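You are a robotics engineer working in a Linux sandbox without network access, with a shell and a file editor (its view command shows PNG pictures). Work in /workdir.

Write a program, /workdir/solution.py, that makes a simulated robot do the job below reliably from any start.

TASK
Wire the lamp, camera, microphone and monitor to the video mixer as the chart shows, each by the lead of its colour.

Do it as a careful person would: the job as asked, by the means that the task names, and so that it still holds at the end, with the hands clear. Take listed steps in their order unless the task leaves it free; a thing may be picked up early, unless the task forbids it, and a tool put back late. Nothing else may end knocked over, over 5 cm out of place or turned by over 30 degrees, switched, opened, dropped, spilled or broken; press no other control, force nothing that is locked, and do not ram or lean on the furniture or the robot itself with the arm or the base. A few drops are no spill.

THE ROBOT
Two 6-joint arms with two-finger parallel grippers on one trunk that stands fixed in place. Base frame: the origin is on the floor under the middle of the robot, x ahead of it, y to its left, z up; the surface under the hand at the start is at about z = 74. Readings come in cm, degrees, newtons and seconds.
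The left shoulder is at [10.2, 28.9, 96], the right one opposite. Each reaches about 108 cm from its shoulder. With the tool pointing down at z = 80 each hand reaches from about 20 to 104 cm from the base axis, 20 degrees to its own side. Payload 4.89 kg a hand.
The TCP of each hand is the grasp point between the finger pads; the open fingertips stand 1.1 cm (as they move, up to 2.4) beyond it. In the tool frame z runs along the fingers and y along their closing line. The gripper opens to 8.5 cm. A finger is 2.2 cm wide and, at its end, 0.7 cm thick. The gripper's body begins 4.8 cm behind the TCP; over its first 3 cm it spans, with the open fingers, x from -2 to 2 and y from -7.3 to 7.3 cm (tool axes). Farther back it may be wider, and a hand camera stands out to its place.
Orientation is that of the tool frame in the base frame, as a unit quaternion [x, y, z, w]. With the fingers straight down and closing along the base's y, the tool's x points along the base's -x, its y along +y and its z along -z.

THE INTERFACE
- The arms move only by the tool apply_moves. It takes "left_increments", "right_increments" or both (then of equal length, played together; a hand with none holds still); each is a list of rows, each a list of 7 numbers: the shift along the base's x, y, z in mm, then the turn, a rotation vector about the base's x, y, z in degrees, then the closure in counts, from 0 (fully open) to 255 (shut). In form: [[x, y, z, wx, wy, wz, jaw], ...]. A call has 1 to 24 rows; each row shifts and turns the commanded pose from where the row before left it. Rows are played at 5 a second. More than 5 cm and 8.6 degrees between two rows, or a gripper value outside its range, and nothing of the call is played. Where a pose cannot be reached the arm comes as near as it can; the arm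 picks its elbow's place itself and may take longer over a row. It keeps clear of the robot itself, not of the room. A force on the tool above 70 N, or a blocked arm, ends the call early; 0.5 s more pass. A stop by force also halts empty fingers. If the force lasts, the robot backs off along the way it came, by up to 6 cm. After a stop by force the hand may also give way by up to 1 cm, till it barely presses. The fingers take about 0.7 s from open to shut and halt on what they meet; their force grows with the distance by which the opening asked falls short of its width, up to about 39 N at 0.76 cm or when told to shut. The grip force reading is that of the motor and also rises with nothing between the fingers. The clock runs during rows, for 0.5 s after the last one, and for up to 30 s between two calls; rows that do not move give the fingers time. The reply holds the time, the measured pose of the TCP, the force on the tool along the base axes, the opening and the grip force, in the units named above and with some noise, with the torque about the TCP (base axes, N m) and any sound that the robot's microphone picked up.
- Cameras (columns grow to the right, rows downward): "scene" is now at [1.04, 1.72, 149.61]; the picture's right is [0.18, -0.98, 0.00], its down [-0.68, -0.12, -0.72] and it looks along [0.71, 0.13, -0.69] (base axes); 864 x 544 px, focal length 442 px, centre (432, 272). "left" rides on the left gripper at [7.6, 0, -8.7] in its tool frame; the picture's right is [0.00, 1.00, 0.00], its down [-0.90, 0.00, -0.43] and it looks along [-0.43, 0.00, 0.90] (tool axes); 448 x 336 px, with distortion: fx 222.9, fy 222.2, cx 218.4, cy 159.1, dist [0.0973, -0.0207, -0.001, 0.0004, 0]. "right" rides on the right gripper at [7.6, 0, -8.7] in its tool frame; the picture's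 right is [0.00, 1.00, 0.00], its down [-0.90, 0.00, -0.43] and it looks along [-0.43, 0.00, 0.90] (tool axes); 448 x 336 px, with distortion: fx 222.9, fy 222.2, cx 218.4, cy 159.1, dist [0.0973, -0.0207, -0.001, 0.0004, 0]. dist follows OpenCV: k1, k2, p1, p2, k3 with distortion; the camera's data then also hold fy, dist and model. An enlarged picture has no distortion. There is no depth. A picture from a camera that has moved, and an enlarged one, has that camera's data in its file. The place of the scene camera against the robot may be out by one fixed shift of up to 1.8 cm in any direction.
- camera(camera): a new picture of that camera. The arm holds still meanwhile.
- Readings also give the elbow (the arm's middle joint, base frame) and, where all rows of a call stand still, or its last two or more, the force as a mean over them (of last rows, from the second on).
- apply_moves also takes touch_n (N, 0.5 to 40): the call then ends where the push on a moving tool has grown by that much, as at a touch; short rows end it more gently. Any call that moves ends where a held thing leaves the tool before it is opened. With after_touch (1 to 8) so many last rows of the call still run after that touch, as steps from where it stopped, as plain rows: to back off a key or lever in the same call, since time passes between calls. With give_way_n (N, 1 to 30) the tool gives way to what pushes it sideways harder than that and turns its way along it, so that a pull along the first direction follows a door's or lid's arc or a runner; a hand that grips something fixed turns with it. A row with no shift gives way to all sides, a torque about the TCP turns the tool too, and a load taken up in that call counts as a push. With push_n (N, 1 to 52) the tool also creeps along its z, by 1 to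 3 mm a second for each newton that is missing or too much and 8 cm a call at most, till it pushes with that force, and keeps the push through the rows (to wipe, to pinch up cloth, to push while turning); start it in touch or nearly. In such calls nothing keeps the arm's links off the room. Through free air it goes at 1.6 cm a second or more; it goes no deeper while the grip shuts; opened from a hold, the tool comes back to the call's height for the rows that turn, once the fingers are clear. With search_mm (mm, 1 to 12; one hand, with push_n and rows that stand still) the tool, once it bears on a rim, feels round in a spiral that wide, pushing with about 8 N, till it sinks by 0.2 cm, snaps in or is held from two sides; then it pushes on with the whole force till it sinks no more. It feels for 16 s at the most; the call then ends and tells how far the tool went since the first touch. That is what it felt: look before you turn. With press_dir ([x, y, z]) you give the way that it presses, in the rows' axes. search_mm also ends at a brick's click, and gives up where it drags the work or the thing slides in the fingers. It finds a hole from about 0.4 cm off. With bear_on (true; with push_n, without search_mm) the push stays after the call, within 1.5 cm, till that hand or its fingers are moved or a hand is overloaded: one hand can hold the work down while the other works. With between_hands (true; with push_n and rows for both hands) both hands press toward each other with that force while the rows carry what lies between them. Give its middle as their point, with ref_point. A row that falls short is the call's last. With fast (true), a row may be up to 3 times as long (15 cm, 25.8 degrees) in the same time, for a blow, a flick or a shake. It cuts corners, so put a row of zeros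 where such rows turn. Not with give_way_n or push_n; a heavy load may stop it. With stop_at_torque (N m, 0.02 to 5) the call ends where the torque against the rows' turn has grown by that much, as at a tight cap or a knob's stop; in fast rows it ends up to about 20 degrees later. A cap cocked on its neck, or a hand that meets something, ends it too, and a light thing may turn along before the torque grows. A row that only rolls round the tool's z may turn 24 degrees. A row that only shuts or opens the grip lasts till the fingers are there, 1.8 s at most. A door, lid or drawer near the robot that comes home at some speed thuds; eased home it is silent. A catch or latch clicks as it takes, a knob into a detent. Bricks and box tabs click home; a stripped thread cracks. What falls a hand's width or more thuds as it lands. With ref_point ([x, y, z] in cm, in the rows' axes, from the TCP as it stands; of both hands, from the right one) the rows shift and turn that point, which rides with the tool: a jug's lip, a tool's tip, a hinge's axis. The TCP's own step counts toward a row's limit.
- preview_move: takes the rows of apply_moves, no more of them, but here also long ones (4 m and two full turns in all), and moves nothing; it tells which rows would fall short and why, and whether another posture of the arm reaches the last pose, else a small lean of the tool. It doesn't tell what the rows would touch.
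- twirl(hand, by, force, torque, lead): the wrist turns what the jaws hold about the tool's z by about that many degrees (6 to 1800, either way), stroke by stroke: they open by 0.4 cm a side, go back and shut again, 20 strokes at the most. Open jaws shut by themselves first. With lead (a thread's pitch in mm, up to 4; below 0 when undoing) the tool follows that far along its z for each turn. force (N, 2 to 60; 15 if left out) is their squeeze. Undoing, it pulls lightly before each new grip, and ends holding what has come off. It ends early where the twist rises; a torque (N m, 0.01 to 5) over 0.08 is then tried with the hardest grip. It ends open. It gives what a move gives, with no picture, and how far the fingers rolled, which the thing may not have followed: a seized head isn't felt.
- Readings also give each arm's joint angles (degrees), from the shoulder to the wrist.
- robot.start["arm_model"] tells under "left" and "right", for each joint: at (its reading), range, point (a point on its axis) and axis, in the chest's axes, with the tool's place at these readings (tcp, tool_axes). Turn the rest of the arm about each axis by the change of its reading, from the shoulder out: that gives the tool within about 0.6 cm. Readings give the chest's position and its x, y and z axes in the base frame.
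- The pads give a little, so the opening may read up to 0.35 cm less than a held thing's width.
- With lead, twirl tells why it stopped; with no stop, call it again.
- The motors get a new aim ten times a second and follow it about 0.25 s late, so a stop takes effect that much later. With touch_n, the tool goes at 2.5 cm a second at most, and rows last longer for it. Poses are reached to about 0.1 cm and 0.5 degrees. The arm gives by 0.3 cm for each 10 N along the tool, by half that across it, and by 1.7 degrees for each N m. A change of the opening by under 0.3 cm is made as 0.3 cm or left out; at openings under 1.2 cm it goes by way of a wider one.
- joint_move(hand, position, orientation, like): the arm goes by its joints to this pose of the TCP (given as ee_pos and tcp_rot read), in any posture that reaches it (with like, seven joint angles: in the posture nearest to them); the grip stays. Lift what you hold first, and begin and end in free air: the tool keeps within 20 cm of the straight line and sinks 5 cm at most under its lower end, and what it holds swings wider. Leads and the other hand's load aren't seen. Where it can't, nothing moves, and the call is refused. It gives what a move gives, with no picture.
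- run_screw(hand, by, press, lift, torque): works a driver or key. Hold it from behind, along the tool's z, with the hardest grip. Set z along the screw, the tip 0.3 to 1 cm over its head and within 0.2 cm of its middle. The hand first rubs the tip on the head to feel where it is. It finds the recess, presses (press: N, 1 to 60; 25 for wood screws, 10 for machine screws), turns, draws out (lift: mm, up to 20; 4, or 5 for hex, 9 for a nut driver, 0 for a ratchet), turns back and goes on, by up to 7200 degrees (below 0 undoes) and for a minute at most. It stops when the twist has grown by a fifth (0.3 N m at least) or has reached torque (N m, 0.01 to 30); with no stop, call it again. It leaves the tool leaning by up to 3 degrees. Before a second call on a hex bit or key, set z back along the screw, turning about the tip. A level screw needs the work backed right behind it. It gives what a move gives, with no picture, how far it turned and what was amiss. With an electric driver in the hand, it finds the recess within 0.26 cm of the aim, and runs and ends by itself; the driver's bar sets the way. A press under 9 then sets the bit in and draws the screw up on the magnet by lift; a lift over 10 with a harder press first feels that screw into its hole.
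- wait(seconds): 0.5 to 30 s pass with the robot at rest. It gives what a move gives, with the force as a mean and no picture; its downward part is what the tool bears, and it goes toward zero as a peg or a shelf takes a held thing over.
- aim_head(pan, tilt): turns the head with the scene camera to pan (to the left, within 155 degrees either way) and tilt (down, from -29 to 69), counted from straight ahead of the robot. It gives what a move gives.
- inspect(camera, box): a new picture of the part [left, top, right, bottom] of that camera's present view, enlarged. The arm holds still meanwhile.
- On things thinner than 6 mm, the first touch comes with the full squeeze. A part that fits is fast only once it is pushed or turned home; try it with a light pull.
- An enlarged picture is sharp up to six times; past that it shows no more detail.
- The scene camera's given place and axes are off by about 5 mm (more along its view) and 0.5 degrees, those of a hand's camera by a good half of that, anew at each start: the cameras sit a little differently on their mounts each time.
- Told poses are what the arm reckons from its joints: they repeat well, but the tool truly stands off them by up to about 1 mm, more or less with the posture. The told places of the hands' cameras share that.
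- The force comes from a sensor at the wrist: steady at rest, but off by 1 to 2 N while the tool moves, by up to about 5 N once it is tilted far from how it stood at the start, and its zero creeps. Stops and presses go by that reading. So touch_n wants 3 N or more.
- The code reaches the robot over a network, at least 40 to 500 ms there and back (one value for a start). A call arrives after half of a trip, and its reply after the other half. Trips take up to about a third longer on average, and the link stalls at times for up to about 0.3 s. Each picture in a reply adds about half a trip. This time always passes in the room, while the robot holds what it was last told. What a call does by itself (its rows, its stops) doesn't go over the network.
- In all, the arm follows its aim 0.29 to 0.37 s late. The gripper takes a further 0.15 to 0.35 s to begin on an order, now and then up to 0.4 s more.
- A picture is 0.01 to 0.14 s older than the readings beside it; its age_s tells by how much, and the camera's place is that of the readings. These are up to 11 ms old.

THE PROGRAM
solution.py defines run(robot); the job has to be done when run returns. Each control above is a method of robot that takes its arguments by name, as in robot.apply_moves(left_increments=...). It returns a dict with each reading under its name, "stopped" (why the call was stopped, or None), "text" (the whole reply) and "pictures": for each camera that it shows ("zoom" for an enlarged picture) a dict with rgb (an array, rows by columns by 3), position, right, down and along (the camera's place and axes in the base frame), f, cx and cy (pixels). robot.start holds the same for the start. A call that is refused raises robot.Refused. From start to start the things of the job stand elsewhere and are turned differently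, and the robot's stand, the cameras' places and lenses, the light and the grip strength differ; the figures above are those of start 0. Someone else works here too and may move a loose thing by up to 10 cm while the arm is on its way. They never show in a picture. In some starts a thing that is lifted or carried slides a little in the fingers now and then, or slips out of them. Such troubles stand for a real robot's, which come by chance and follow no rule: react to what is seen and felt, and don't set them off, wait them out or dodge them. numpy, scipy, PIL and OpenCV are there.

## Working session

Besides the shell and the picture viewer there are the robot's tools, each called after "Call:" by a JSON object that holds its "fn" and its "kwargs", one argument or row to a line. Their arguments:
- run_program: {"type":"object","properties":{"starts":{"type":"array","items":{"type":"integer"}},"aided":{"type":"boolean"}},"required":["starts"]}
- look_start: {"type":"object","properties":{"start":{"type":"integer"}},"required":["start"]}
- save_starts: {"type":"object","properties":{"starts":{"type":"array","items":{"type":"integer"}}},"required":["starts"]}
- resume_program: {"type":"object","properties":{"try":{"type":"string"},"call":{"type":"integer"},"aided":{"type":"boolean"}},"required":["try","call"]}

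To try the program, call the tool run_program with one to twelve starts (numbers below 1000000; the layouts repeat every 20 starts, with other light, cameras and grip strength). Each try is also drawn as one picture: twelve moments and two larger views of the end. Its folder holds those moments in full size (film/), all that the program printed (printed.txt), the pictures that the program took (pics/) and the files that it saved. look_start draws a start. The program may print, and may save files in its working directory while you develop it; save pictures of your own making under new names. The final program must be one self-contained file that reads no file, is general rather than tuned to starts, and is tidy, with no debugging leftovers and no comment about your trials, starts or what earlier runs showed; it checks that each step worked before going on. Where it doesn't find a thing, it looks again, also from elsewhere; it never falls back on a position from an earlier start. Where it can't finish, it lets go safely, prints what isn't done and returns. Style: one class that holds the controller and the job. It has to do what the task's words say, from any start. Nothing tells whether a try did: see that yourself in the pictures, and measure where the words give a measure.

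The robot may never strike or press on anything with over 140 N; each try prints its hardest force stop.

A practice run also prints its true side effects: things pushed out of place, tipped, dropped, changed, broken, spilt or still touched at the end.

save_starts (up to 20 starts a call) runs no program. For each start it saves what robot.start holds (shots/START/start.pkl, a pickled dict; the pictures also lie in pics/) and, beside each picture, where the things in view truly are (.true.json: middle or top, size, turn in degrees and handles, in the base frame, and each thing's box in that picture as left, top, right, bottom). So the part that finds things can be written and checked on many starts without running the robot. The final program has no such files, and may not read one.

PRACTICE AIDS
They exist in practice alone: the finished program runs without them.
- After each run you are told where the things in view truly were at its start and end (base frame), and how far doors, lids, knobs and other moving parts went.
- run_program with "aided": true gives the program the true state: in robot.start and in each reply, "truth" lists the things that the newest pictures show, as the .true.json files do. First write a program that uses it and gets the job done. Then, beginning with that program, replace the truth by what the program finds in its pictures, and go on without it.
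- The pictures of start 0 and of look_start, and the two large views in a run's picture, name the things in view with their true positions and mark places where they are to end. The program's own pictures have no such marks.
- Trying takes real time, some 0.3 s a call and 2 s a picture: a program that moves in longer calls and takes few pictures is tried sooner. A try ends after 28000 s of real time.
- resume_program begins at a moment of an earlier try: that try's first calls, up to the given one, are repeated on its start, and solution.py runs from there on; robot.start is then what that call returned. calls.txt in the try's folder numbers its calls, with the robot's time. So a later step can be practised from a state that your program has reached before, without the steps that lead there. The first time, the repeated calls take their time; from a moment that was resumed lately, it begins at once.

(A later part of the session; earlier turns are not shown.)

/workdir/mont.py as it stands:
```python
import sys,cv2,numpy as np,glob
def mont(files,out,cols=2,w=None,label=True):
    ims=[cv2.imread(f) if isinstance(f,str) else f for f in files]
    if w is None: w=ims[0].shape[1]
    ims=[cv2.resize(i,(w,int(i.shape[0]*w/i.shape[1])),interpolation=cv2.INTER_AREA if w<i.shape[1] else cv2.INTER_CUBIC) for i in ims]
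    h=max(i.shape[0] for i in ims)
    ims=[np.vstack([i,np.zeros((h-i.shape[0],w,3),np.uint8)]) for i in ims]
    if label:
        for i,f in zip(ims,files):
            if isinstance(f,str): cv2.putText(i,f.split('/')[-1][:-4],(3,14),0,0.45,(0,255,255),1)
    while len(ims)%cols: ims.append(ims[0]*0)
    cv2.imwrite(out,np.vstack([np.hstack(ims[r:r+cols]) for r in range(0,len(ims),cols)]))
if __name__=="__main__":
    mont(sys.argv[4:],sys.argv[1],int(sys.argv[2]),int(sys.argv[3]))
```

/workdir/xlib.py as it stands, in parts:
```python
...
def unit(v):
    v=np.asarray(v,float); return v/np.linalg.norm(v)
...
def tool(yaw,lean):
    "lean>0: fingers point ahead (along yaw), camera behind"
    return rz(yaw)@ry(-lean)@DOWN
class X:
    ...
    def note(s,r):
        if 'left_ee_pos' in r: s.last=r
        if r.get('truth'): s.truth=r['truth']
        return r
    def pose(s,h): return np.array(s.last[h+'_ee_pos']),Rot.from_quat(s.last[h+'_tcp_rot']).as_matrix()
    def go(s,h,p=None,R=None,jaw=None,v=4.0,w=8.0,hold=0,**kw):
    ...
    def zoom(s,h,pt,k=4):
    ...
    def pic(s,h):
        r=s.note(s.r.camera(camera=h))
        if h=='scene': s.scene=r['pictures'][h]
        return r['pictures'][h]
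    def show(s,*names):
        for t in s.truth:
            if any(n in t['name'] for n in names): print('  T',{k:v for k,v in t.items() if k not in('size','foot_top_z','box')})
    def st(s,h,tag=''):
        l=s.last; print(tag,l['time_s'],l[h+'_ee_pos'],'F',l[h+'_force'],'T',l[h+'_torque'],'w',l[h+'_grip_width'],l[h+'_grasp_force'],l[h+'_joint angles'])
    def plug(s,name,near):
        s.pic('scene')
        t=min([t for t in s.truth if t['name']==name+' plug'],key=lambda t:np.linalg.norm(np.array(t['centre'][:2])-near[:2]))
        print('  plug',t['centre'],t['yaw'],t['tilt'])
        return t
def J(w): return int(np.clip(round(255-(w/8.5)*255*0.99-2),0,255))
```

```bash
cd /workdir; head -32 runs/004_start9/printed.txt | cut -c1-220; cat runs/004_start9/calls.txt | tr '\n' ';';  python3 mont.py my/a.png 4 448 $(ls runs/004_start9/pics/*.png | tail -n +4)
```

```text
 2.4 [59.37, -34.87, 80.54] F [-0.4, -0.3, 0.8] T [0.07, -0.06, 0.01] w 4.05 0.0 [-6.8, 23.8, 0.0, 116.4, 139.9, 90.0, -8.8]
STOP stopped in row 2 (right hand): the force on the tool changed by as much as was asked; the commanded pose now lies on the row's line, as far along as the tool got
off right [ 0.   -0.02  0.65] 0.24 [-6.8, 29.0, 0.0, 117.7, 146.9, 90.0, -8.9]
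touch 5.3 [59.4, -34.92, 76.25] F [0.1, -0.5, 1.0] T [0.06, -0.03, -0.01] w 4.05 0.1 [-6.8, 29.0, 0.0, 117.7, 146.9, 90.0, -8.9]
 6.3 [59.4, -34.91, 76.56] F [0.3, -0.5, -0.2] T [0.09, 0.06, 0.01] w 4.05 0.0 [-6.8, 28.6, 0.0, 117.7, 146.5, 90.0, -8.8]
grip 7.8 [59.41, -34.91, 76.57] F [-0.1, -0.1, 0.4] T [0.04, 0.01, 0.01] w 2.13 43.7 [-6.8, 28.6, 0.0, 117.3, 145.7, 90.1, -8.8]
lift 9.2 [59.41, -34.93, 78.62] F [0.2, -0.1, -0.2] T [0.04, 0.01, -0.01] w 2.13 43.5 [-6.8, 26.0, 0.0, 117.3, 143.5, 90.0, -8.8]
turned 15.5 [68.05, -31.95, 78.54] F [-0.5, -0.4, 0.0] T [0.05, -0.1, -0.02] w 2.13 43.6 [-3.2, 34.6, 0.0, 101.4, 136.1, 89.9, -163.4]
down 16.6 [67.96, -32.03, 76.63] F [-0.2, -0.5, -0.3] T [0.06, -0.05, 0.01] w 2.13 43.6 [-3.2, 36.5, 0.0, 101.9, 138.5, 89.9, -163.4]
off right [0.09 0.02 0.12] 0.4 [-7.0, 18.5, 0.0, 97.2, 116.0, 90.2, -6.8]
  T {'name': 'green lead', 'centre': [68.5, -18.0, 74.3], 'corners': [[59.5, -18.3, 74.6], [68.0, -30.0, 74.6], [73.9, -21.2, 74.2], [68.7, -11.4, 74.2]], 'top_z': 74.7}
  T {'name': 'green plug', 'centre': [67.9, -32.2, 74.6], 'yaw': -1.0, 'tilt': 90}
  T {'name': 'green plug', 'centre': [58.2, -20.2, 74.6], 'yaw': -35.0, 'tilt': 90}
  plug [67.9, -32.2, 74.6] -1.0 90
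 30.4 [67.89, -32.94, 76.5] F [-0.5, -1.4, 3.0] T [0.13, 0.11, 0.09] w 4.08 0.2 [-13.7, 37.1, 0.0, 104.0, 135.2, 65.4, -103.8]
off right [0.01 0.   0.16] 0.11 [-13.7, 37.0, 0.0, 103.9, 135.1, 65.3, -103.8]
grip 32.5 [67.9, -32.94, 76.66] F [-0.2, -0.1, 6.0] T [0.07, 0.1, 0.03] w 2.08 43.5 [-13.7, 37.0, 0.0, 103.9, 135.1, 65.3, -103.8]
off right [-0.05  0.   -0.28] 0.11 [-13.7, 34.0, 0.0, 103.5, 131.7, 65.4, -103.8]
off right [-0.1  -0.12  0.08] 0.29 [4.6, 37.9, 0.0, 108.5, 171.1, 92.1, 4.1]
  T {'name': 'green lead', 'centre': [69.7, -14.5, 74.8], 'corners': [[59.5, -18.5, 74.6], [75.5, -23.9, 77.1], [75.7, -14.4, 74.5], [67.0, -8.8, 74.8]], 'top_z': 77.2}
  T {'name': 'green plug', 'centre': [72.5, -24.1, 77.1], 'yaw': -89.0, 'tilt': 90}
  T {'name': 'green plug', 'centre': [58.2, -20.3, 74.6], 'yaw': -36.0, 'tilt': 90}
  T {'name': 'field monitor', 'centre': [81.5, -24.0, 83.0], 'yaw': -90.0, 'tilt': 0}
 37.1 [71.76, -24.12, 79.12] F [-4.4, -2.6, 1.0] T [0.15, -0.12, 0.05] w 2.13 44.0 [4.6, 37.9, 0.0, 108.5, 171.1, 92.1, 4.1]
STOP stopped in row 8 (right hand): the force on the tool changed by as much as was asked; the commanded pose now lies on the row's line, as far along as the tool got
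off right [-0.89  0.06  0.03] 0.2 [4.7, 38.7, 0.0, 106.5, 169.7, 92.3, 4.4]
touch 40.2 [72.87, -24.06, 79.15] F [-3.2, -1.7, 0.3] T [0.15, -0.03, 0.08] w 2.13 44.0 [4.7, 38.7, 0.0, 106.5, 169.7, 92.3, 4.4]
.0, 1.0]]
head pan, tilt: [-0.9, 46.1]
stopped in row 8 (right hand): the force on the tool changed by as much as was asked; the commanded pose now lies on the row's line, as far along as the tool got
  T {'name': 'green lead', 'centre': [69.6, -14.6, 74.8], 'corners': [[59.5, -18.4, 74.6], [76.2, -23.9, 77.2], [75.5, -14.2, 74.6], [67.0, -8.9, 74.7]], 'top_z': 77.2}
  T {'name': 'green plug', 'centre': [73.5, -24.0, 77.1], 'yaw': -90.0, 'tilt': 91}
1 2.4 s apply_moves;2 5.3 s apply_moves;3 6.3 s apply_moves;4 7.8 s apply_moves;5 8.1 s inspect;6 9.2 s apply_moves;7 12.3 s apply_moves;8 12.5 s camera;9 15.5 s apply_moves;10 16.6 s apply_moves;11 16.8 s inspect;12 18.8 s apply_moves;13 19.1 s inspect;14 21.9 s apply_moves;15 25.1 s apply_moves;16 25.4 s camera;17 25.7 s camera;18 29.1 s apply_moves;19 30.4 s apply_moves;20 32.5 s apply_moves;21 32.7 s inspect;22 33.9 s apply_moves;23 37.1 s apply_moves;24 37.4 s inspect;25 37.7 s camera;26 40.2 s apply_moves;27 40.4 s inspect;28 58.6 s apply_moves;29 58.8 s inspect;
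```

View /workdir/my/a.png

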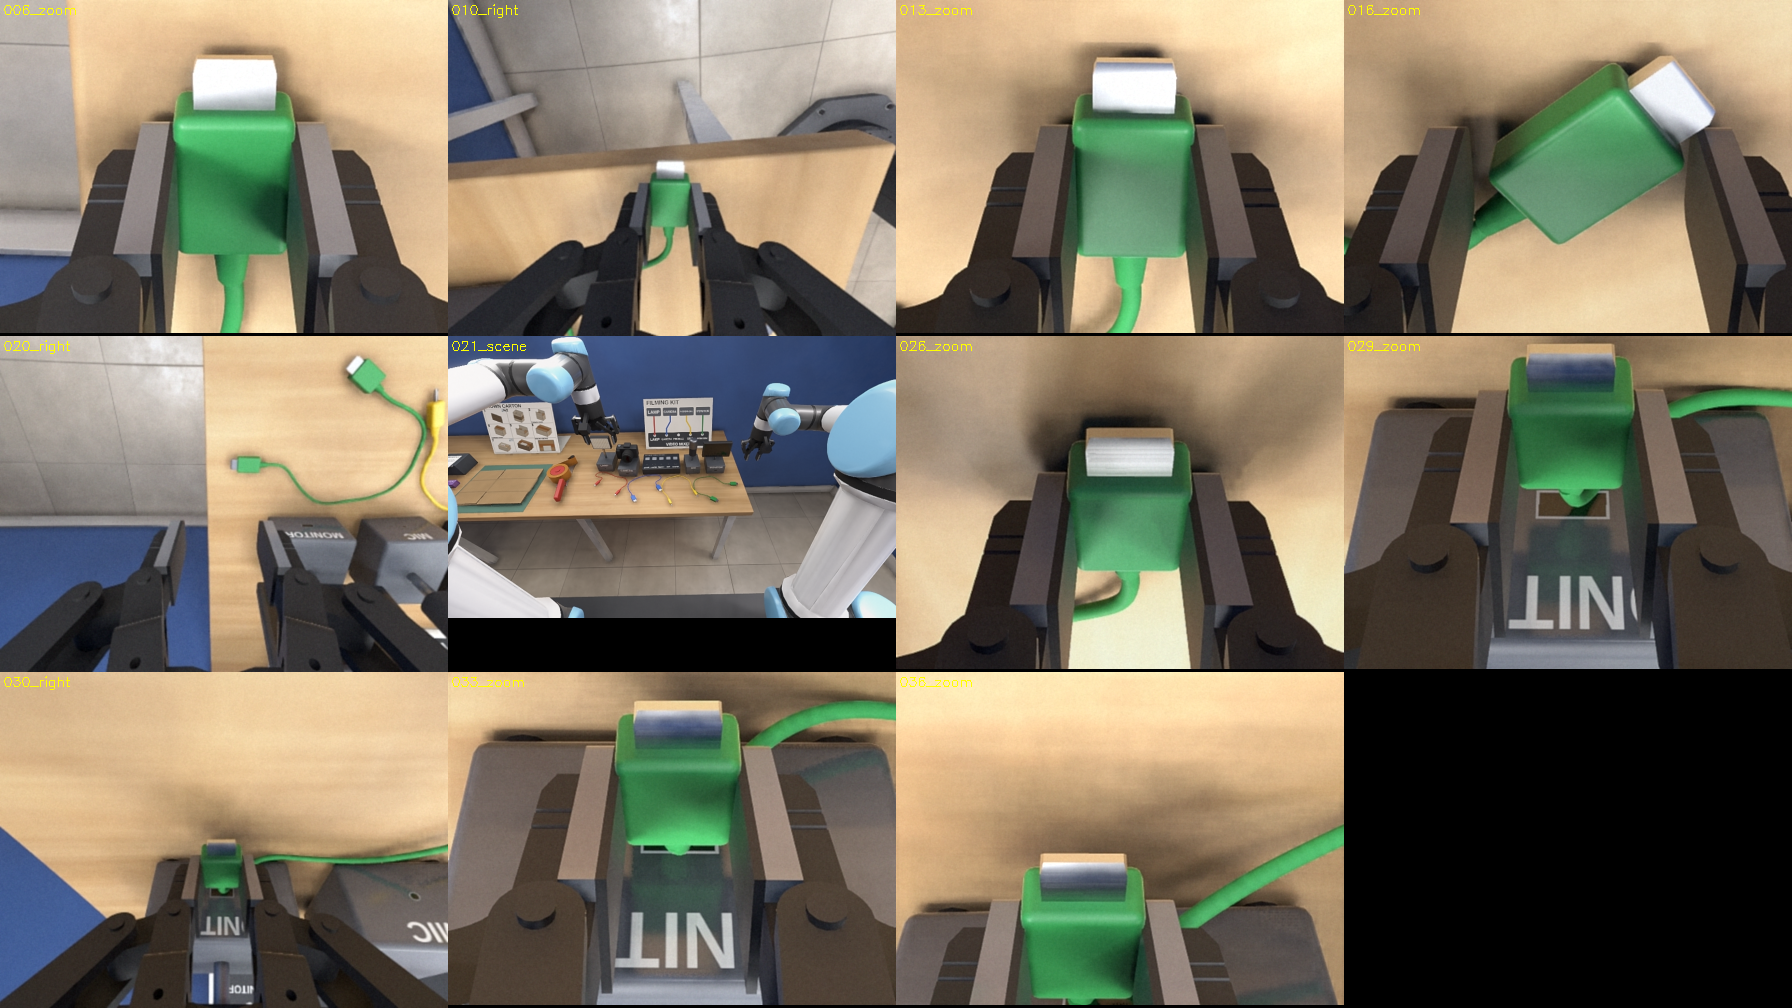

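View /workdir/runs/004_start9/film.png

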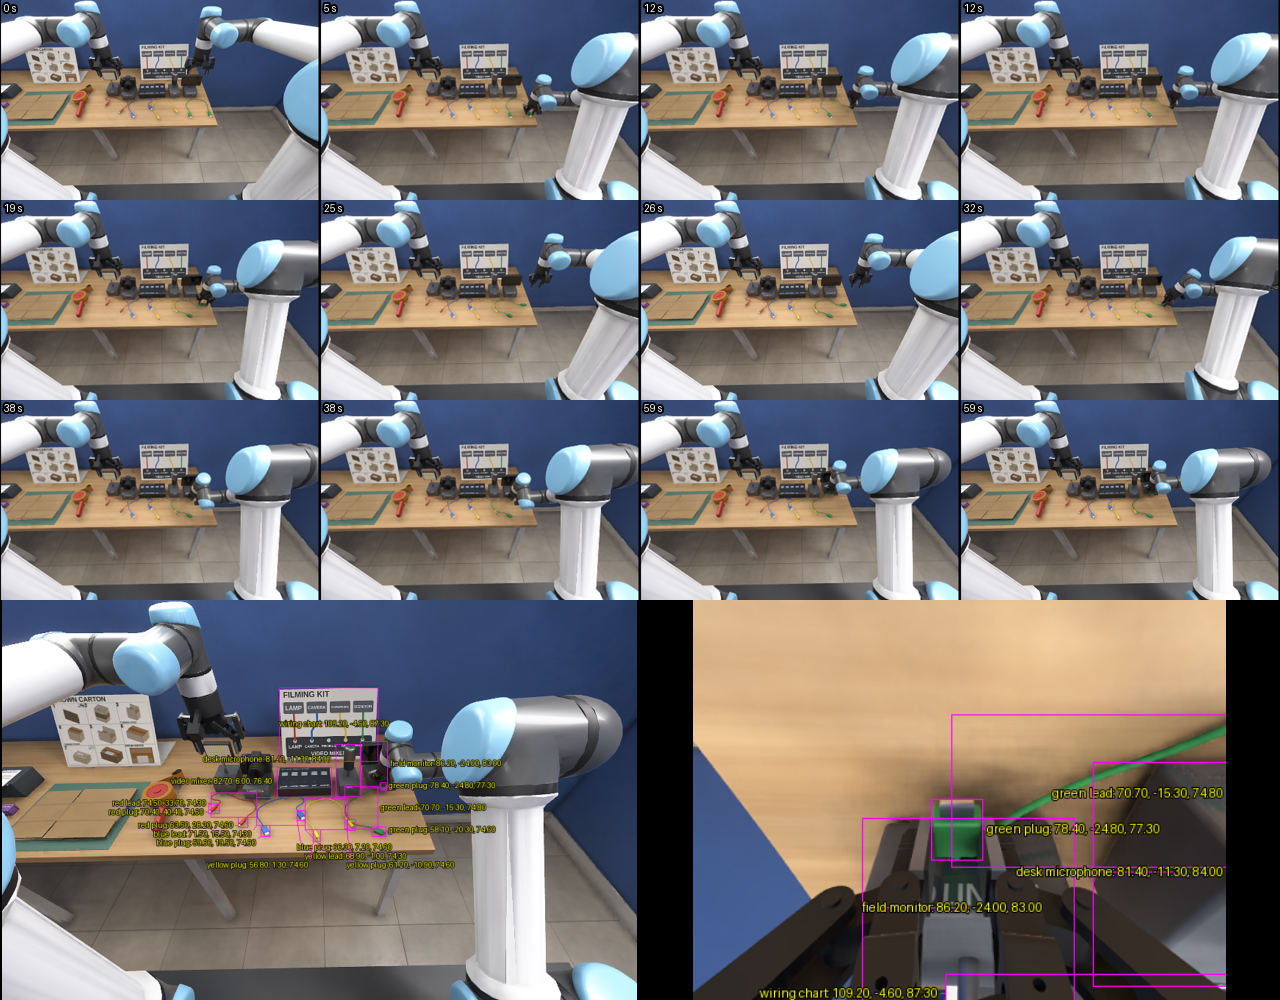

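```bash
cd /workdir; cat >> xlib.py <<'E'
def steps(x,h,d,n,mm,fmax=30,pics=()):
    d=unit(d); r=x.note(x.r.wait(seconds=0.5)); f0=np.array(r[h+'_mean force']); p0=x.pose(h)[0]
    for i in range(n):
        r=x.note(x.r.apply_moves(**{h+'_increments':[[*map(float,d*mm),0,0,0,x.jaw[h]]]}))
        f=np.array(r[h+'_force'])-f0
        print('  step',round((i+1)*mm,1),np.round((x.pose(h)[0]-p0)*10,1),np.round(f,1),r['stopped'] or '',[l for l in r['text'].split('\n') if 'sound' in l or 'hear' in l or 'click' in l])
        if -f@d>fmax: break
E
cat > e2.py <<'E'
def run(robot):
    x=X(robot); h='right'; x.jaw[h]=J(4)
    c=np.array([67.9,-32.2,74.6]); yaw=-91
    a=25; R=tool(yaw,a); L=1.75; c=c+[0,0.3,0]
    x.go(h,c-R[:,2]*(L+4)+[0,0,0.5],R)
    x.go(h,c-R[:,2]*L+[0,0,0.5],R,hold=2); x.st(h)
    x.go(h,jaw=255); x.st(h,'grip'); x.zoom(h,c,3)
    x.go(h,x.pose(h)[0]+[0,0,3]);
    R=tool(0,a); s=np.array([76,-24,77.2]); 
    x.go(h,s-[3.2,0,0]-R[:,2]*L+[0,0,0.5],R,hold=3); x.zoom(h,s,3); x.pic(h); x.show('green p','monitor'); x.st(h)
    x.go('left',[66,-2,86],tool(-75,40)); x.zoom('left',s,4)
    steps(x,h,[1,0,0],20,1.0); x.zoom(h,s,3); x.zoom('left',s,4); x.show('green p','monitor')
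    steps(x,h,[-1,0,0],10,2.0); x.zoom(h,s,3); x.zoom('left',s,4); x.show('green p','monitor')
E
cat xlib.py e2.py > solution.py
```

```text
(no output)
```

Call:
{"fn": "resume_program", "kwargs": {
  "try": "004_start9",
  "call": 17,
  "aided": true
}}

```text
start 9: the program ran to its end; ended at 78 s after 46 calls; force stops 0; side effects: fk green lead a is still touched; picture: runs/005_start9/film.png
truly, at the start (base frame, cm): red lead middle [74.5, 33.7, 74.3]; red plug middle [70.4, 40.4, 74.6], turned -119.0 degrees; red plug middle [63.5, 28.2, 74.6], turned -119.0 degrees; blue lead middle [71.5, 15.5, 74.3]; blue plug middle [59.6, 19.5, 74.6], turned -61.0 degrees; blue plug middle [66.3, 7.2, 74.6], turned -61.0 degrees; yellow lead middle [69.2, -1.5, 74.3]; yellow plug middle [62.0, -11.7, 74.6], turned -68.0 degrees; yellow plug middle [56.8, 1.3, 74.6], turned -68.0 degrees; green lead middle [69.3, -27.5, 74.3]; green plug middle [59.4, -34.9, 74.6], turned -88.0 degrees; green plug middle [58.8, -20.9, 74.6], turned -88.0 degrees; field monitor middle [81.5, -24.0, 83.0], turned -90.0 degrees; desk microphone middle [81.4, -11.3, 84.0], turned -86.0 degrees; video camera middle [80.8, 24.2, 82.0], turned -92.0 degrees; video lamp middle [84.7, 37.4, 84.2], turned -92.0 degrees
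truly, at the end (base frame, cm): red lead middle [74.5, 33.7, 74.3]; red plug middle [70.4, 40.4, 74.6], turned -119.0 degrees; red plug middle [63.5, 28.2, 74.6], turned -119.0 degrees; blue lead middle [71.5, 15.5, 74.3]; blue plug middle [59.6, 19.5, 74.6], turned -61.0 degrees; blue plug middle [66.3, 7.2, 74.6], turned -61.0 degrees; yellow lead middle [69.2, -1.2, 74.3]; yellow plug middle [61.9, -11.6, 74.6], turned -62.0 degrees; yellow plug middle [56.8, 1.3, 74.6], turned -68.0 degrees; green lead middle [68.5, -15.4, 75.0]; green plug middle [73.1, -24.0, 77.3], turned 90.0 degrees; green plug middle [58.2, -20.3, 74.6], turned -38.0 degrees; field monitor middle [82.7, -24.0, 83.0], turned -90.0 degrees; desk microphone middle [81.4, -11.3, 84.0], turned -86.0 degrees; video mixer middle [82.7, 6.0, 76.4], turned -89.0 degrees; video camera middle [80.8, 24.2, 82.0], turned -92.0 degrees
] F [-1.5, 0.3, -0.4] T [-0.1, -0.23, 0.09] w 2.13 43.4 [7.0, 40.7, 0.0, 96.9, 134.1, 114.9, 98.7]
  T {'name': 'green plug', 'centre': [73.1, -24.0, 77.3], 'yaw': 89.0, 'tilt': 90}
  T {'name': 'green plug', 'centre': [58.2, -20.3, 74.6], 'yaw': -38.0, 'tilt': 90}
  T {'name': 'field monitor', 'centre': [81.5, -24.0, 83.0], 'yaw': -90.0, 'tilt': 0}
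 37.6 [72.1, -24.0, 79.4] F [-0.1, -0.5, -0.5] T [0.1, -0.09, 0.06] w 2.13 43.8 [4.6, 37.8, 0.0, 108.0, 170.8, 91.8, 4.4]
  step 1.0 [ 1.  -0.3  0.1] [-0.5  0.2  0.3]  []
  step 2.0 [ 2.2  0.  -0.1] [ 0.1  0.3 -0.2]  []
  step 3.0 [ 3.3 -0.2  0. ] [-0.1 -0.3  0.2]  []
  step 4.0 [ 4.2 -0.3 -0.2] [-0.6  0.3  0.2]  []
  step 5.0 [ 4.2 -0.3 -0.2] [-3.7 -0.6  0.7]  []
  step 6.0 [ 4.3 -0.3 -0.1] [-6.6 -0.5  0.8]  []
  step 7.0 [ 4.3 -0.3  0. ] [-9.7 -0.6  1.7]  []
  step 8.0 [ 4.4 -0.4  0. ] [-12.8  -0.8   1.8]  []
  step 9.0 [ 4.5 -0.4  0.1] [-16.   -1.1   2.2]  []
  step 10.0 [4.8 0.3 0.4] [-12.4  -1.8  -2.9]  []
  step 11.0 [5.7 0.7 0.5] [-17.1  -1.2   4. ]  []
  step 12.0 [5.8 0.7 0.6] [-20.3  -1.4   4.8]  []
  step 13.0 [7.9 0.9 0.4] [-16.4  -0.4   4.1]  []
  step 14.0 [8.1 0.8 0.6] [-18.8   0.7   2.8]  []
  step 15.0 [8.6 0.5 0.5] [-20.8   1.    5.1]  []
  step 16.0 [12.1  0.8  1. ] [-12.7  -0.3   3.6]  []
  step 17.0 [13.3  0.3  0.6] [-12.7   0.6   3.4]  []
  step 18.0 [13.9  0.5  0.6] [-14.5  -0.6   3.9]  []
  step 19.0 [16.1  1.   0.2] [-10.3  -0.3   3.1]  []
  step 20.0 [16.1  0.9  0.3] [-13.2   1.3   2.1]  []
  T {'name': 'green plug', 'centre': [74.7, -23.9, 77.3], 'yaw': 90.0, 'tilt': 89}
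  T {'name': 'green plug', 'centre': [58.2, -20.3, 74.6], 'yaw': -38.0, 'tilt': 90}
  T {'name': 'field monitor', 'centre': [82.7, -24.0, 83.0], 'yaw': -90.0, 'tilt': 0}
  step 2.0 [-0.1  0.  -0.1] [ 5.9 -1.8 -1.4]  []
  step 4.0 [-0.1 -0.8 -0.1] [12.3 -1.7 -1.7]  []
  step 6.0 [-2.3 -0.6 -0.3] [13.7 -1.1 -1.9]  []
  step 8.0 [-3.9 -0.5 -0.1] [13.7 -1.5 -1.8]  []
  step 10.0 [-6.1 -0.5 -0.2] [13.8 -1.2 -2.2]  []
  step 12.0 [-7.9 -0.6 -0.2] [13.5 -1.3 -1.8]  []
  step 14.0 [-10.3  -0.6  -0.6] [12.9 -1.5 -2. ]  []
  step 16.0 [-12.3  -0.5  -0.5] [13.6 -1.5 -1.8]  []
  step 18.0 [-14.2  -0.5  -0.4] [14.  -1.7 -1.9]  []
  step 20.0 [-16.1  -0.3  -0.4] [13.5 -1.6 -2.2]  []
  T {'name': 'green plug', 'centre': [73.1, -24.0, 77.3], 'yaw': 90.0, 'tilt': 90}
  T {'name': 'green plug', 'centre': [58.2, -20.3, 74.6], 'yaw': -38.0, 'tilt': 90}
  T {'name': 'field monitor', 'centre': [82.7, -24.0, 83.0], 'yaw': -90.0, 'tilt': 0}
```

```bash
cd /workdir; cat > last.sh <<'E'
d=$(ls -d runs/* | tail -1); echo $d; cut -c1-200 $d/printed.txt | head -${1:-100}
python3 mont.py my/a.png 4 448 $(ls $d/pics/*.png | grep -v /000_)
E
sh last.sh 30
```

```text
runs/005_start9
 30.6 [67.91, -31.22, 76.7] F [-1.5, 0.2, -0.4] T [-0.07, -0.2, 0.08] w 4.08 0.0 [6.8, 40.6, 0.0, 97.0, 134.2, 114.5, 98.5]
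grip 32.3 [67.9, -31.19, 76.7] F [-1.5, 0.3, -0.4] T [-0.1, -0.23, 0.09] w 2.13 43.4 [7.0, 40.7, 0.0, 96.9, 134.1, 114.9, 98.7]
  T {'name': 'green plug', 'centre': [73.1, -24.0, 77.3], 'yaw': 89.0, 'tilt': 90}
  T {'name': 'green plug', 'centre': [58.2, -20.3, 74.6], 'yaw': -38.0, 'tilt': 90}
  T {'name': 'field monitor', 'centre': [81.5, -24.0, 83.0], 'yaw': -90.0, 'tilt': 0}
 37.6 [72.1, -24.0, 79.4] F [-0.1, -0.5, -0.5] T [0.1, -0.09, 0.06] w 2.13 43.8 [4.6, 37.8, 0.0, 108.0, 170.8, 91.8, 4.4]
  step 1.0 [ 1.  -0.3  0.1] [-0.5  0.2  0.3]  []
  step 2.0 [ 2.2  0.  -0.1] [ 0.1  0.3 -0.2]  []
  step 3.0 [ 3.3 -0.2  0. ] [-0.1 -0.3  0.2]  []
  step 4.0 [ 4.2 -0.3 -0.2] [-0.6  0.3  0.2]  []
  step 5.0 [ 4.2 -0.3 -0.2] [-3.7 -0.6  0.7]  []
  step 6.0 [ 4.3 -0.3 -0.1] [-6.6 -0.5  0.8]  []
  step 7.0 [ 4.3 -0.3  0. ] [-9.7 -0.6  1.7]  []
  step 8.0 [ 4.4 -0.4  0. ] [-12.8  -0.8   1.8]  []
  step 9.0 [ 4.5 -0.4  0.1] [-16.   -1.1   2.2]  []
  step 10.0 [4.8 0.3 0.4] [-12.4  -1.8  -2.9]  []
  step 11.0 [5.7 0.7 0.5] [-17.1  -1.2   4. ]  []
  step 12.0 [5.8 0.7 0.6] [-20.3  -1.4   4.8]  []
  step 13.0 [7.9 0.9 0.4] [-16.4  -0.4   4.1]  []
  step 14.0 [8.1 0.8 0.6] [-18.8   0.7   2.8]  []
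  step 15.0 [8.6 0.5 0.5] [-20.8   1.    5.1]  []
  step 16.0 [12.1  0.8  1. ] [-12.7  -0.3   3.6]  []
  step 17.0 [13.3  0.3  0.6] [-12.7   0.6   3.4]  []
  step 18.0 [13.9  0.5  0.6] [-14.5  -0.6   3.9]  []
  step 19.0 [16.1  1.   0.2] [-10.3  -0.3   3.1]  []
  step 20.0 [16.1  0.9  0.3] [-13.2   1.3   2.1]  []
  T {'name': 'green plug', 'centre': [74.7, -23.9, 77.3], 'yaw': 90.0, 'tilt': 89}
  T {'name': 'green plug', 'centre': [58.2, -20.3, 74.6], 'yaw': -38.0, 'tilt': 90}
  T {'name': 'field monitor', 'centre': [82.7, -24.0, 83.0], 'yaw': -90.0, 'tilt': 0}
  step 2.0 [-0.1  0.  -0.1] [ 5.9 -1.8 -1.4]  []
```

View /workdir/my/a.png

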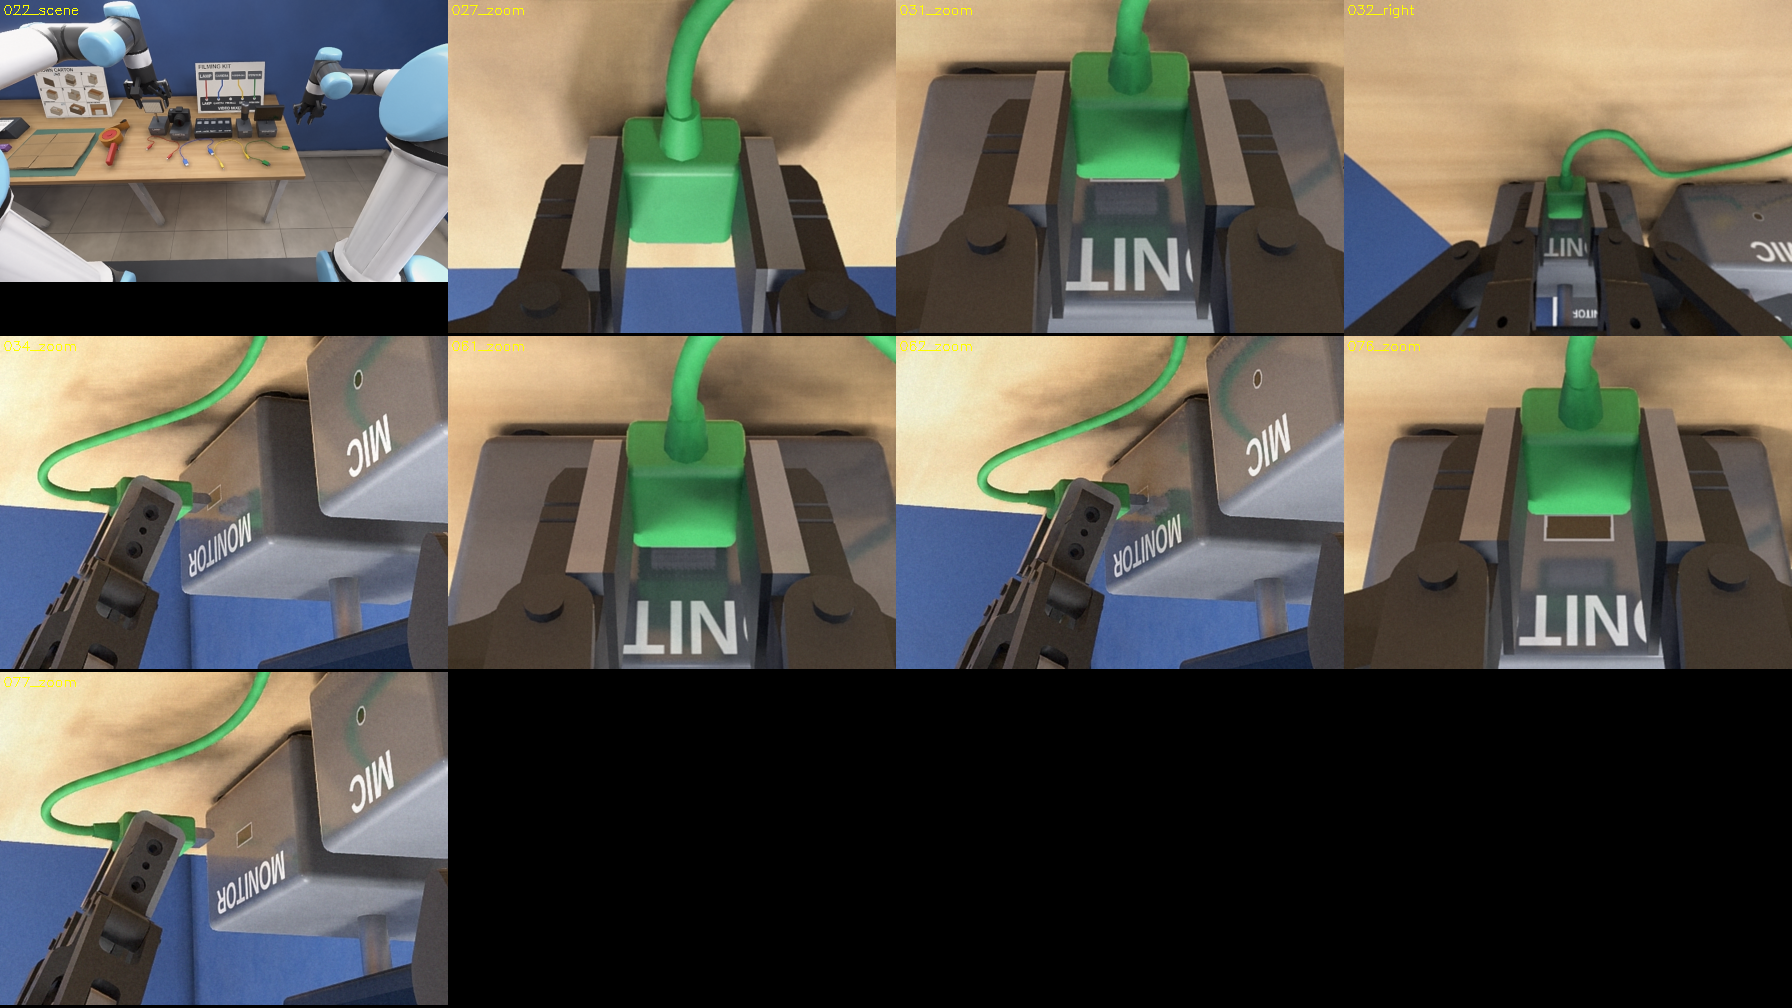

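```bash
cd /workdir; python3 -c "
import cv2,numpy as np
d='runs/005_start9/pics/'
ims=[cv2.resize(cv2.imread(d+n+'_zoom.png')[115:215,y:y+120][::-1,::-1],None,fx=5,fy=5,interpolation=cv2.INTER_CUBIC) for n,y in (('034',140),('062',175),('077',150))]
cv2.imwrite('my/a.png',np.hstack(ims))"; cat runs/005_start9/calls.txt | sed -n 17,32p | tr '\n' ';'
```

```text
17 25.7 s camera;18 29.1 s apply_moves;19 30.6 s apply_moves;20 32.3 s apply_moves;21 32.5 s inspect;22 33.7 s apply_moves;23 37.6 s apply_moves;24 37.8 s inspect;25 38.2 s camera;26 41.4 s apply_moves;27 41.6 s inspect;28 43.0 s wait;29 44.1 s apply_moves;30 45.1 s apply_moves;31 46.2 s apply_moves;32 47.2 s apply_moves;
```

View /workdir/my/a.png

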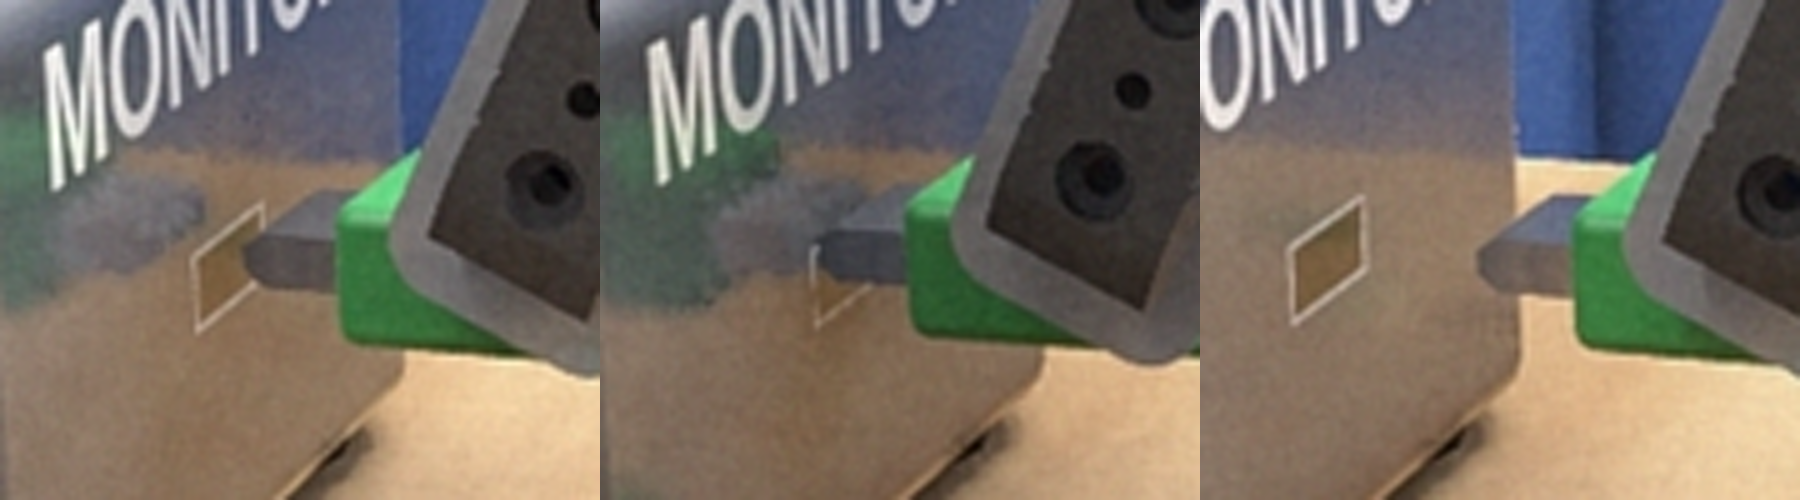

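```bash
cd /workdir; cat > e2.py <<'E'
def run(robot):
    x=X(robot); h='right'; x.jaw[h]=255; s=np.array([76,-24,77.0])
    x.go(h,x.pose(h)[0]+[0.2,0,-0.28],hold=2)
    steps(x,h,[1,0,0],19,1.0); x.zoom(h,s,3); x.zoom('left',s,6); x.show('green p','monitor')
    steps(x,h,[-1,0,0],10,1.5); x.zoom(h,s,3); x.zoom('left',s,6); x.show('green p','monitor')
E
cat xlib.py e2.py > solution.py
```

```text
(no output)
```

Call:
{"fn": "resume_program", "kwargs": {
  "try": "005_start9",
  "call": 27,
  "aided": true
}}

```text
start 9: the program ran to its end; ended at 78 s after 36 calls; force stops 0; side effects: fk green lead a is still touched; picture: runs/006_start9/film.png
truly, at the start (base frame, cm): red lead middle [74.5, 33.7, 74.3]; red plug middle [70.4, 40.4, 74.6], turned -119.0 degrees; red plug middle [63.5, 28.2, 74.6], turned -119.0 degrees; blue lead middle [71.5, 15.5, 74.3]; blue plug middle [59.6, 19.5, 74.6], turned -61.0 degrees; blue plug middle [66.3, 7.2, 74.6], turned -61.0 degrees; yellow lead middle [69.2, -1.5, 74.3]; yellow plug middle [62.0, -11.7, 74.6], turned -68.0 degrees; yellow plug middle [56.8, 1.3, 74.6], turned -68.0 degrees; green lead middle [69.3, -27.5, 74.3]; green plug middle [59.4, -34.9, 74.6], turned -88.0 degrees; green plug middle [58.8, -20.9, 74.6], turned -88.0 degrees; field monitor middle [81.5, -24.0, 83.0], turned -90.0 degrees; desk microphone middle [81.4, -11.3, 84.0], turned -86.0 degrees; video camera middle [80.8, 24.2, 82.0], turned -92.0 degrees; video lamp middle [84.7, 37.4, 84.2], turned -92.0 degrees
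truly, at the end (base frame, cm): red lead middle [74.5, 33.7, 74.3]; red plug middle [70.4, 40.4, 74.6], turned -119.0 degrees; red plug middle [63.5, 28.2, 74.6], turned -119.0 degrees; blue lead middle [71.5, 15.5, 74.3]; blue plug middle [59.6, 19.5, 74.6], turned -61.0 degrees; blue plug middle [66.3, 7.2, 74.6], turned -61.0 degrees; yellow lead middle [69.2, -1.2, 74.3]; yellow plug middle [61.9, -11.6, 74.6], turned -62.0 degrees; yellow plug middle [56.8, 1.3, 74.6], turned -68.0 degrees; green lead middle [68.7, -15.4, 74.9]; green plug middle [73.7, -24.0, 77.0], turned 90.0 degrees; green plug middle [58.2, -20.3, 74.6], turned -38.0 degrees; field monitor middle [81.6, -24.0, 83.0], turned -90.0 degrees; desk microphone middle [81.4, -11.3, 84.0], turned -86.0 degrees; video mixer middle [82.7, 6.0, 76.4], turned -89.0 degrees; video camera middle [80.8, 24.2, 82.0], turned -92.0 degrees
  step 1.0 [ 0.9  0.  -0.1] [-0.1  0.  -0.2]  []
  step 2.0 [1.6 0.1 0.1] [-1.9 -0.1  1.9]  []
  step 3.0 [2.2 0.  0.3] [-2.2 -0.2  0.7]  []
  step 4.0 [2.7 0.  0.4] [-3.  -0.1  0.1]  []
  step 5.0 [3.9 0.  0.4] [-5.2 -0.2 -0.2]  []
  step 6.0 [4.2 0.1 0.4] [-7.2 -0.2  0.4]  []
  step 7.0 [4.4 0.1 0.4] [-8.2 -0.2  0.1]  []
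  step 8.0 [5.5 0.3 0.8] [-8.2  0.2 -0. ]  []
  step 9.0 [5.9 0.4 0.9] [-9.8 -0.1  0.7]  []
  step 10.0 [6.5 0.4 0.5] [-11.9  -0.5   1. ]  []
  step 11.0 [6.8 0.4 0.5] [-12.9  -0.2   3. ]  []
  step 12.0 [9.7 0.3 0.3] [-7.3 -0.1  0.8]  ['heard: snap']
  step 13.0 [10.6  0.3  0.5] [-7.4  0.1  0.7]  []
  step 14.0 [10.8  0.3  0.5] [-9.8 -0.1  1.1]  []
  step 15.0 [10.9  0.2  0.6] [-13.5  -0.8   2. ]  []
  step 16.0 [11.   0.2  0.7] [-16.8  -0.8   2. ]  []
  step 17.0 [11.1  0.2  0.7] [-20.6  -1.4   4.1]  []
  step 18.0 [12.6  0.3  0.5] [-20.2  -0.2   4.5]  []
  step 19.0 [12.7  0.3  0.6] [-21.3  -1.5   4.5]  []
  T {'name': 'green plug', 'centre': [74.6, -24.0, 77.0], 'yaw': 90.0, 'tilt': 89}
  T {'name': 'green plug', 'centre': [58.2, -20.3, 74.6], 'yaw': -38.0, 'tilt': 90}
  T {'name': 'field monitor', 'centre': [81.6, -24.0, 83.0], 'yaw': -90.0, 'tilt': 0}
  step 1.5 [ 0.   0.  -0.1] [ 3.2  0.2 -0.3]  []
  step 3.0 [-0.1 -0.1 -0.2] [10.2  0.5 -3.1]  []
  step 4.5 [-0.1 -0.1 -0.2] [13.6  0.7 -3.9]  []
  step 6.0 [-0.2 -0.1 -0.3] [19.7  1.1 -4.8]  []
  step 7.5 [-0.3 -0.1 -0.4] [23.4  1.3 -5.3]  []
  step 9.0 [-0.3 -0.1 -0.5] [26.1  1.3 -5.6]  []
  step 10.5 [-2.   0.  -0.4] [27.8  1.3 -5.6]  []
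  step 12.0 [-3.6 -0.1 -0.2] [28.   1.7 -5.7]  []
  step 13.5 [-7.9  0.1 -0.3] [20.5  1.1 -4.4]  ['heard: pop']
  step 15.0 [-8.9 -0.1 -0.1] [20.8  1.2 -4. ]  []
  T {'name': 'green plug', 'centre': [73.7, -24.0, 77.0], 'yaw': 90.0, 'tilt': 90}
  T {'name': 'green plug', 'centre': [58.2, -20.3, 74.6], 'yaw': -38.0, 'tilt': 90}
  T {'name': 'field monitor', 'centre': [81.6, -24.0, 83.0], 'yaw': -90.0, 'tilt': 0}
```

```bash
cd /workdir; sh last.sh 4
```

```text
runs/006_start9
  step 1.0 [ 0.9  0.  -0.1] [-0.1  0.  -0.2]  []
  step 2.0 [1.6 0.1 0.1] [-1.9 -0.1  1.9]  []
  step 3.0 [2.2 0.  0.3] [-2.2 -0.2  0.7]  []
  step 4.0 [2.7 0.  0.4] [-3.  -0.1  0.1]  []
```

View /workdir/my/a.png

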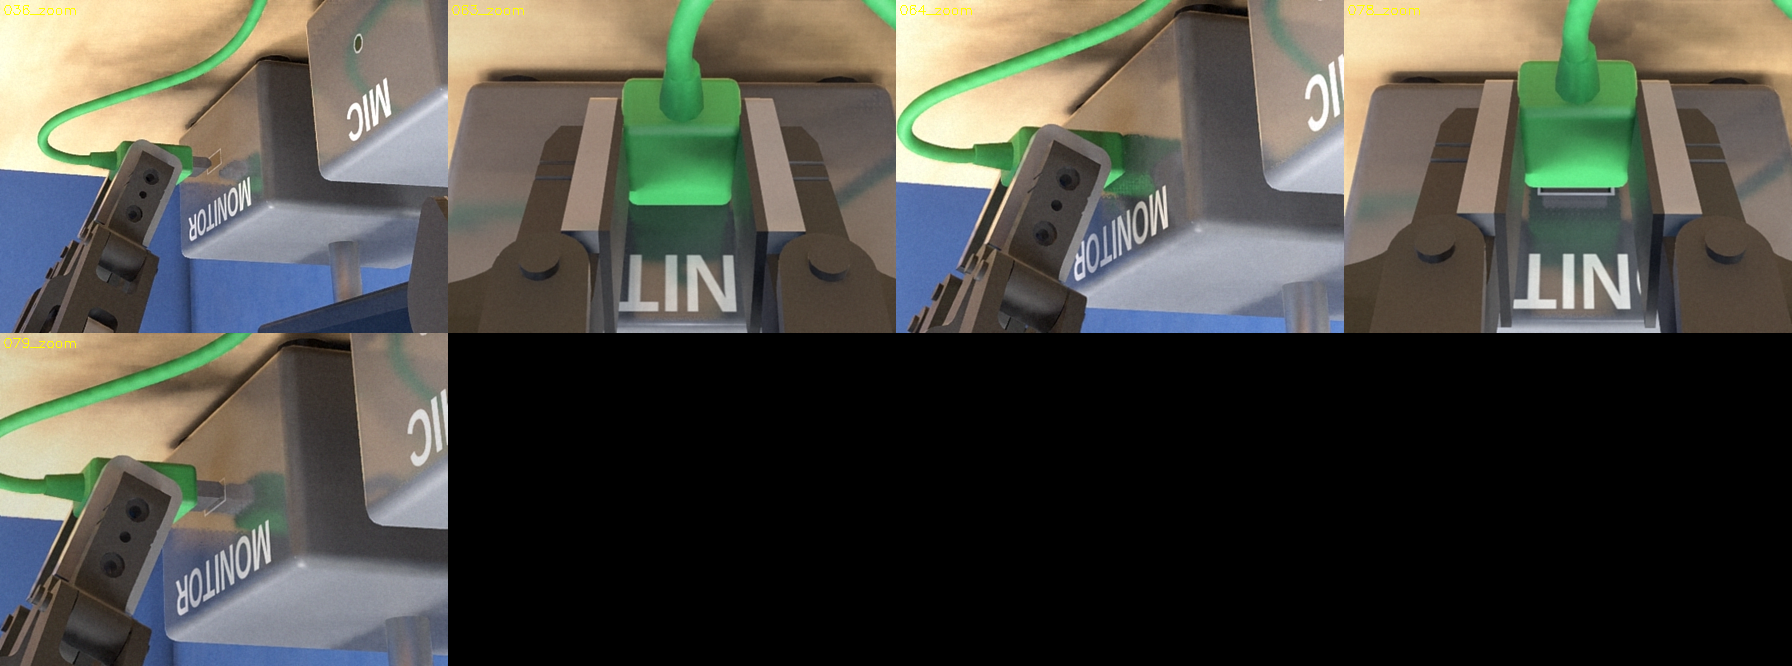

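```bash
cd /workdir; cat > e2.py <<'E'
def run(robot):
    x=X(robot); t0=time.time()
    n=int(os.getcwd().split('start')[-1])
    col,near,h={1:('blue',[65,8],'left'),0:('blue',[74,39],'left'),7:('yellow',[68,-1],'right'),13:('yellow',[64,-8],'right')}[n]
    t=x.plug(col,near); c=np.array(t['centre']); R=tool(t['yaw']+90,0)
    look=c+[8,0,0]
    x.zoom('scene',look,4)
    x.go(h,c+[0,0,6],R,jaw=J(3.5)); x.go(h,c+[0,0,2.0],R); x.go(h,jaw=255); x.go(h,c+[0,0,3]); x.st(h)
    steps(x,h,[-1,0,0],12,20,fmax=25)
    x.zoom('scene',look,4); x.pic(h); x.show(col)
    x.go(h,x.pose(h)[0]+[0,0,-1]); x.go(h,jaw=J(3.5)); x.go(h,[60,40 if h=='left' else -40,100]); x.zoom('scene',look-[8,0,0],3)
    print(time.time()-t0,t0)
E
cat xlib.py e2.py > solution.py
```

```text
(no output)
```

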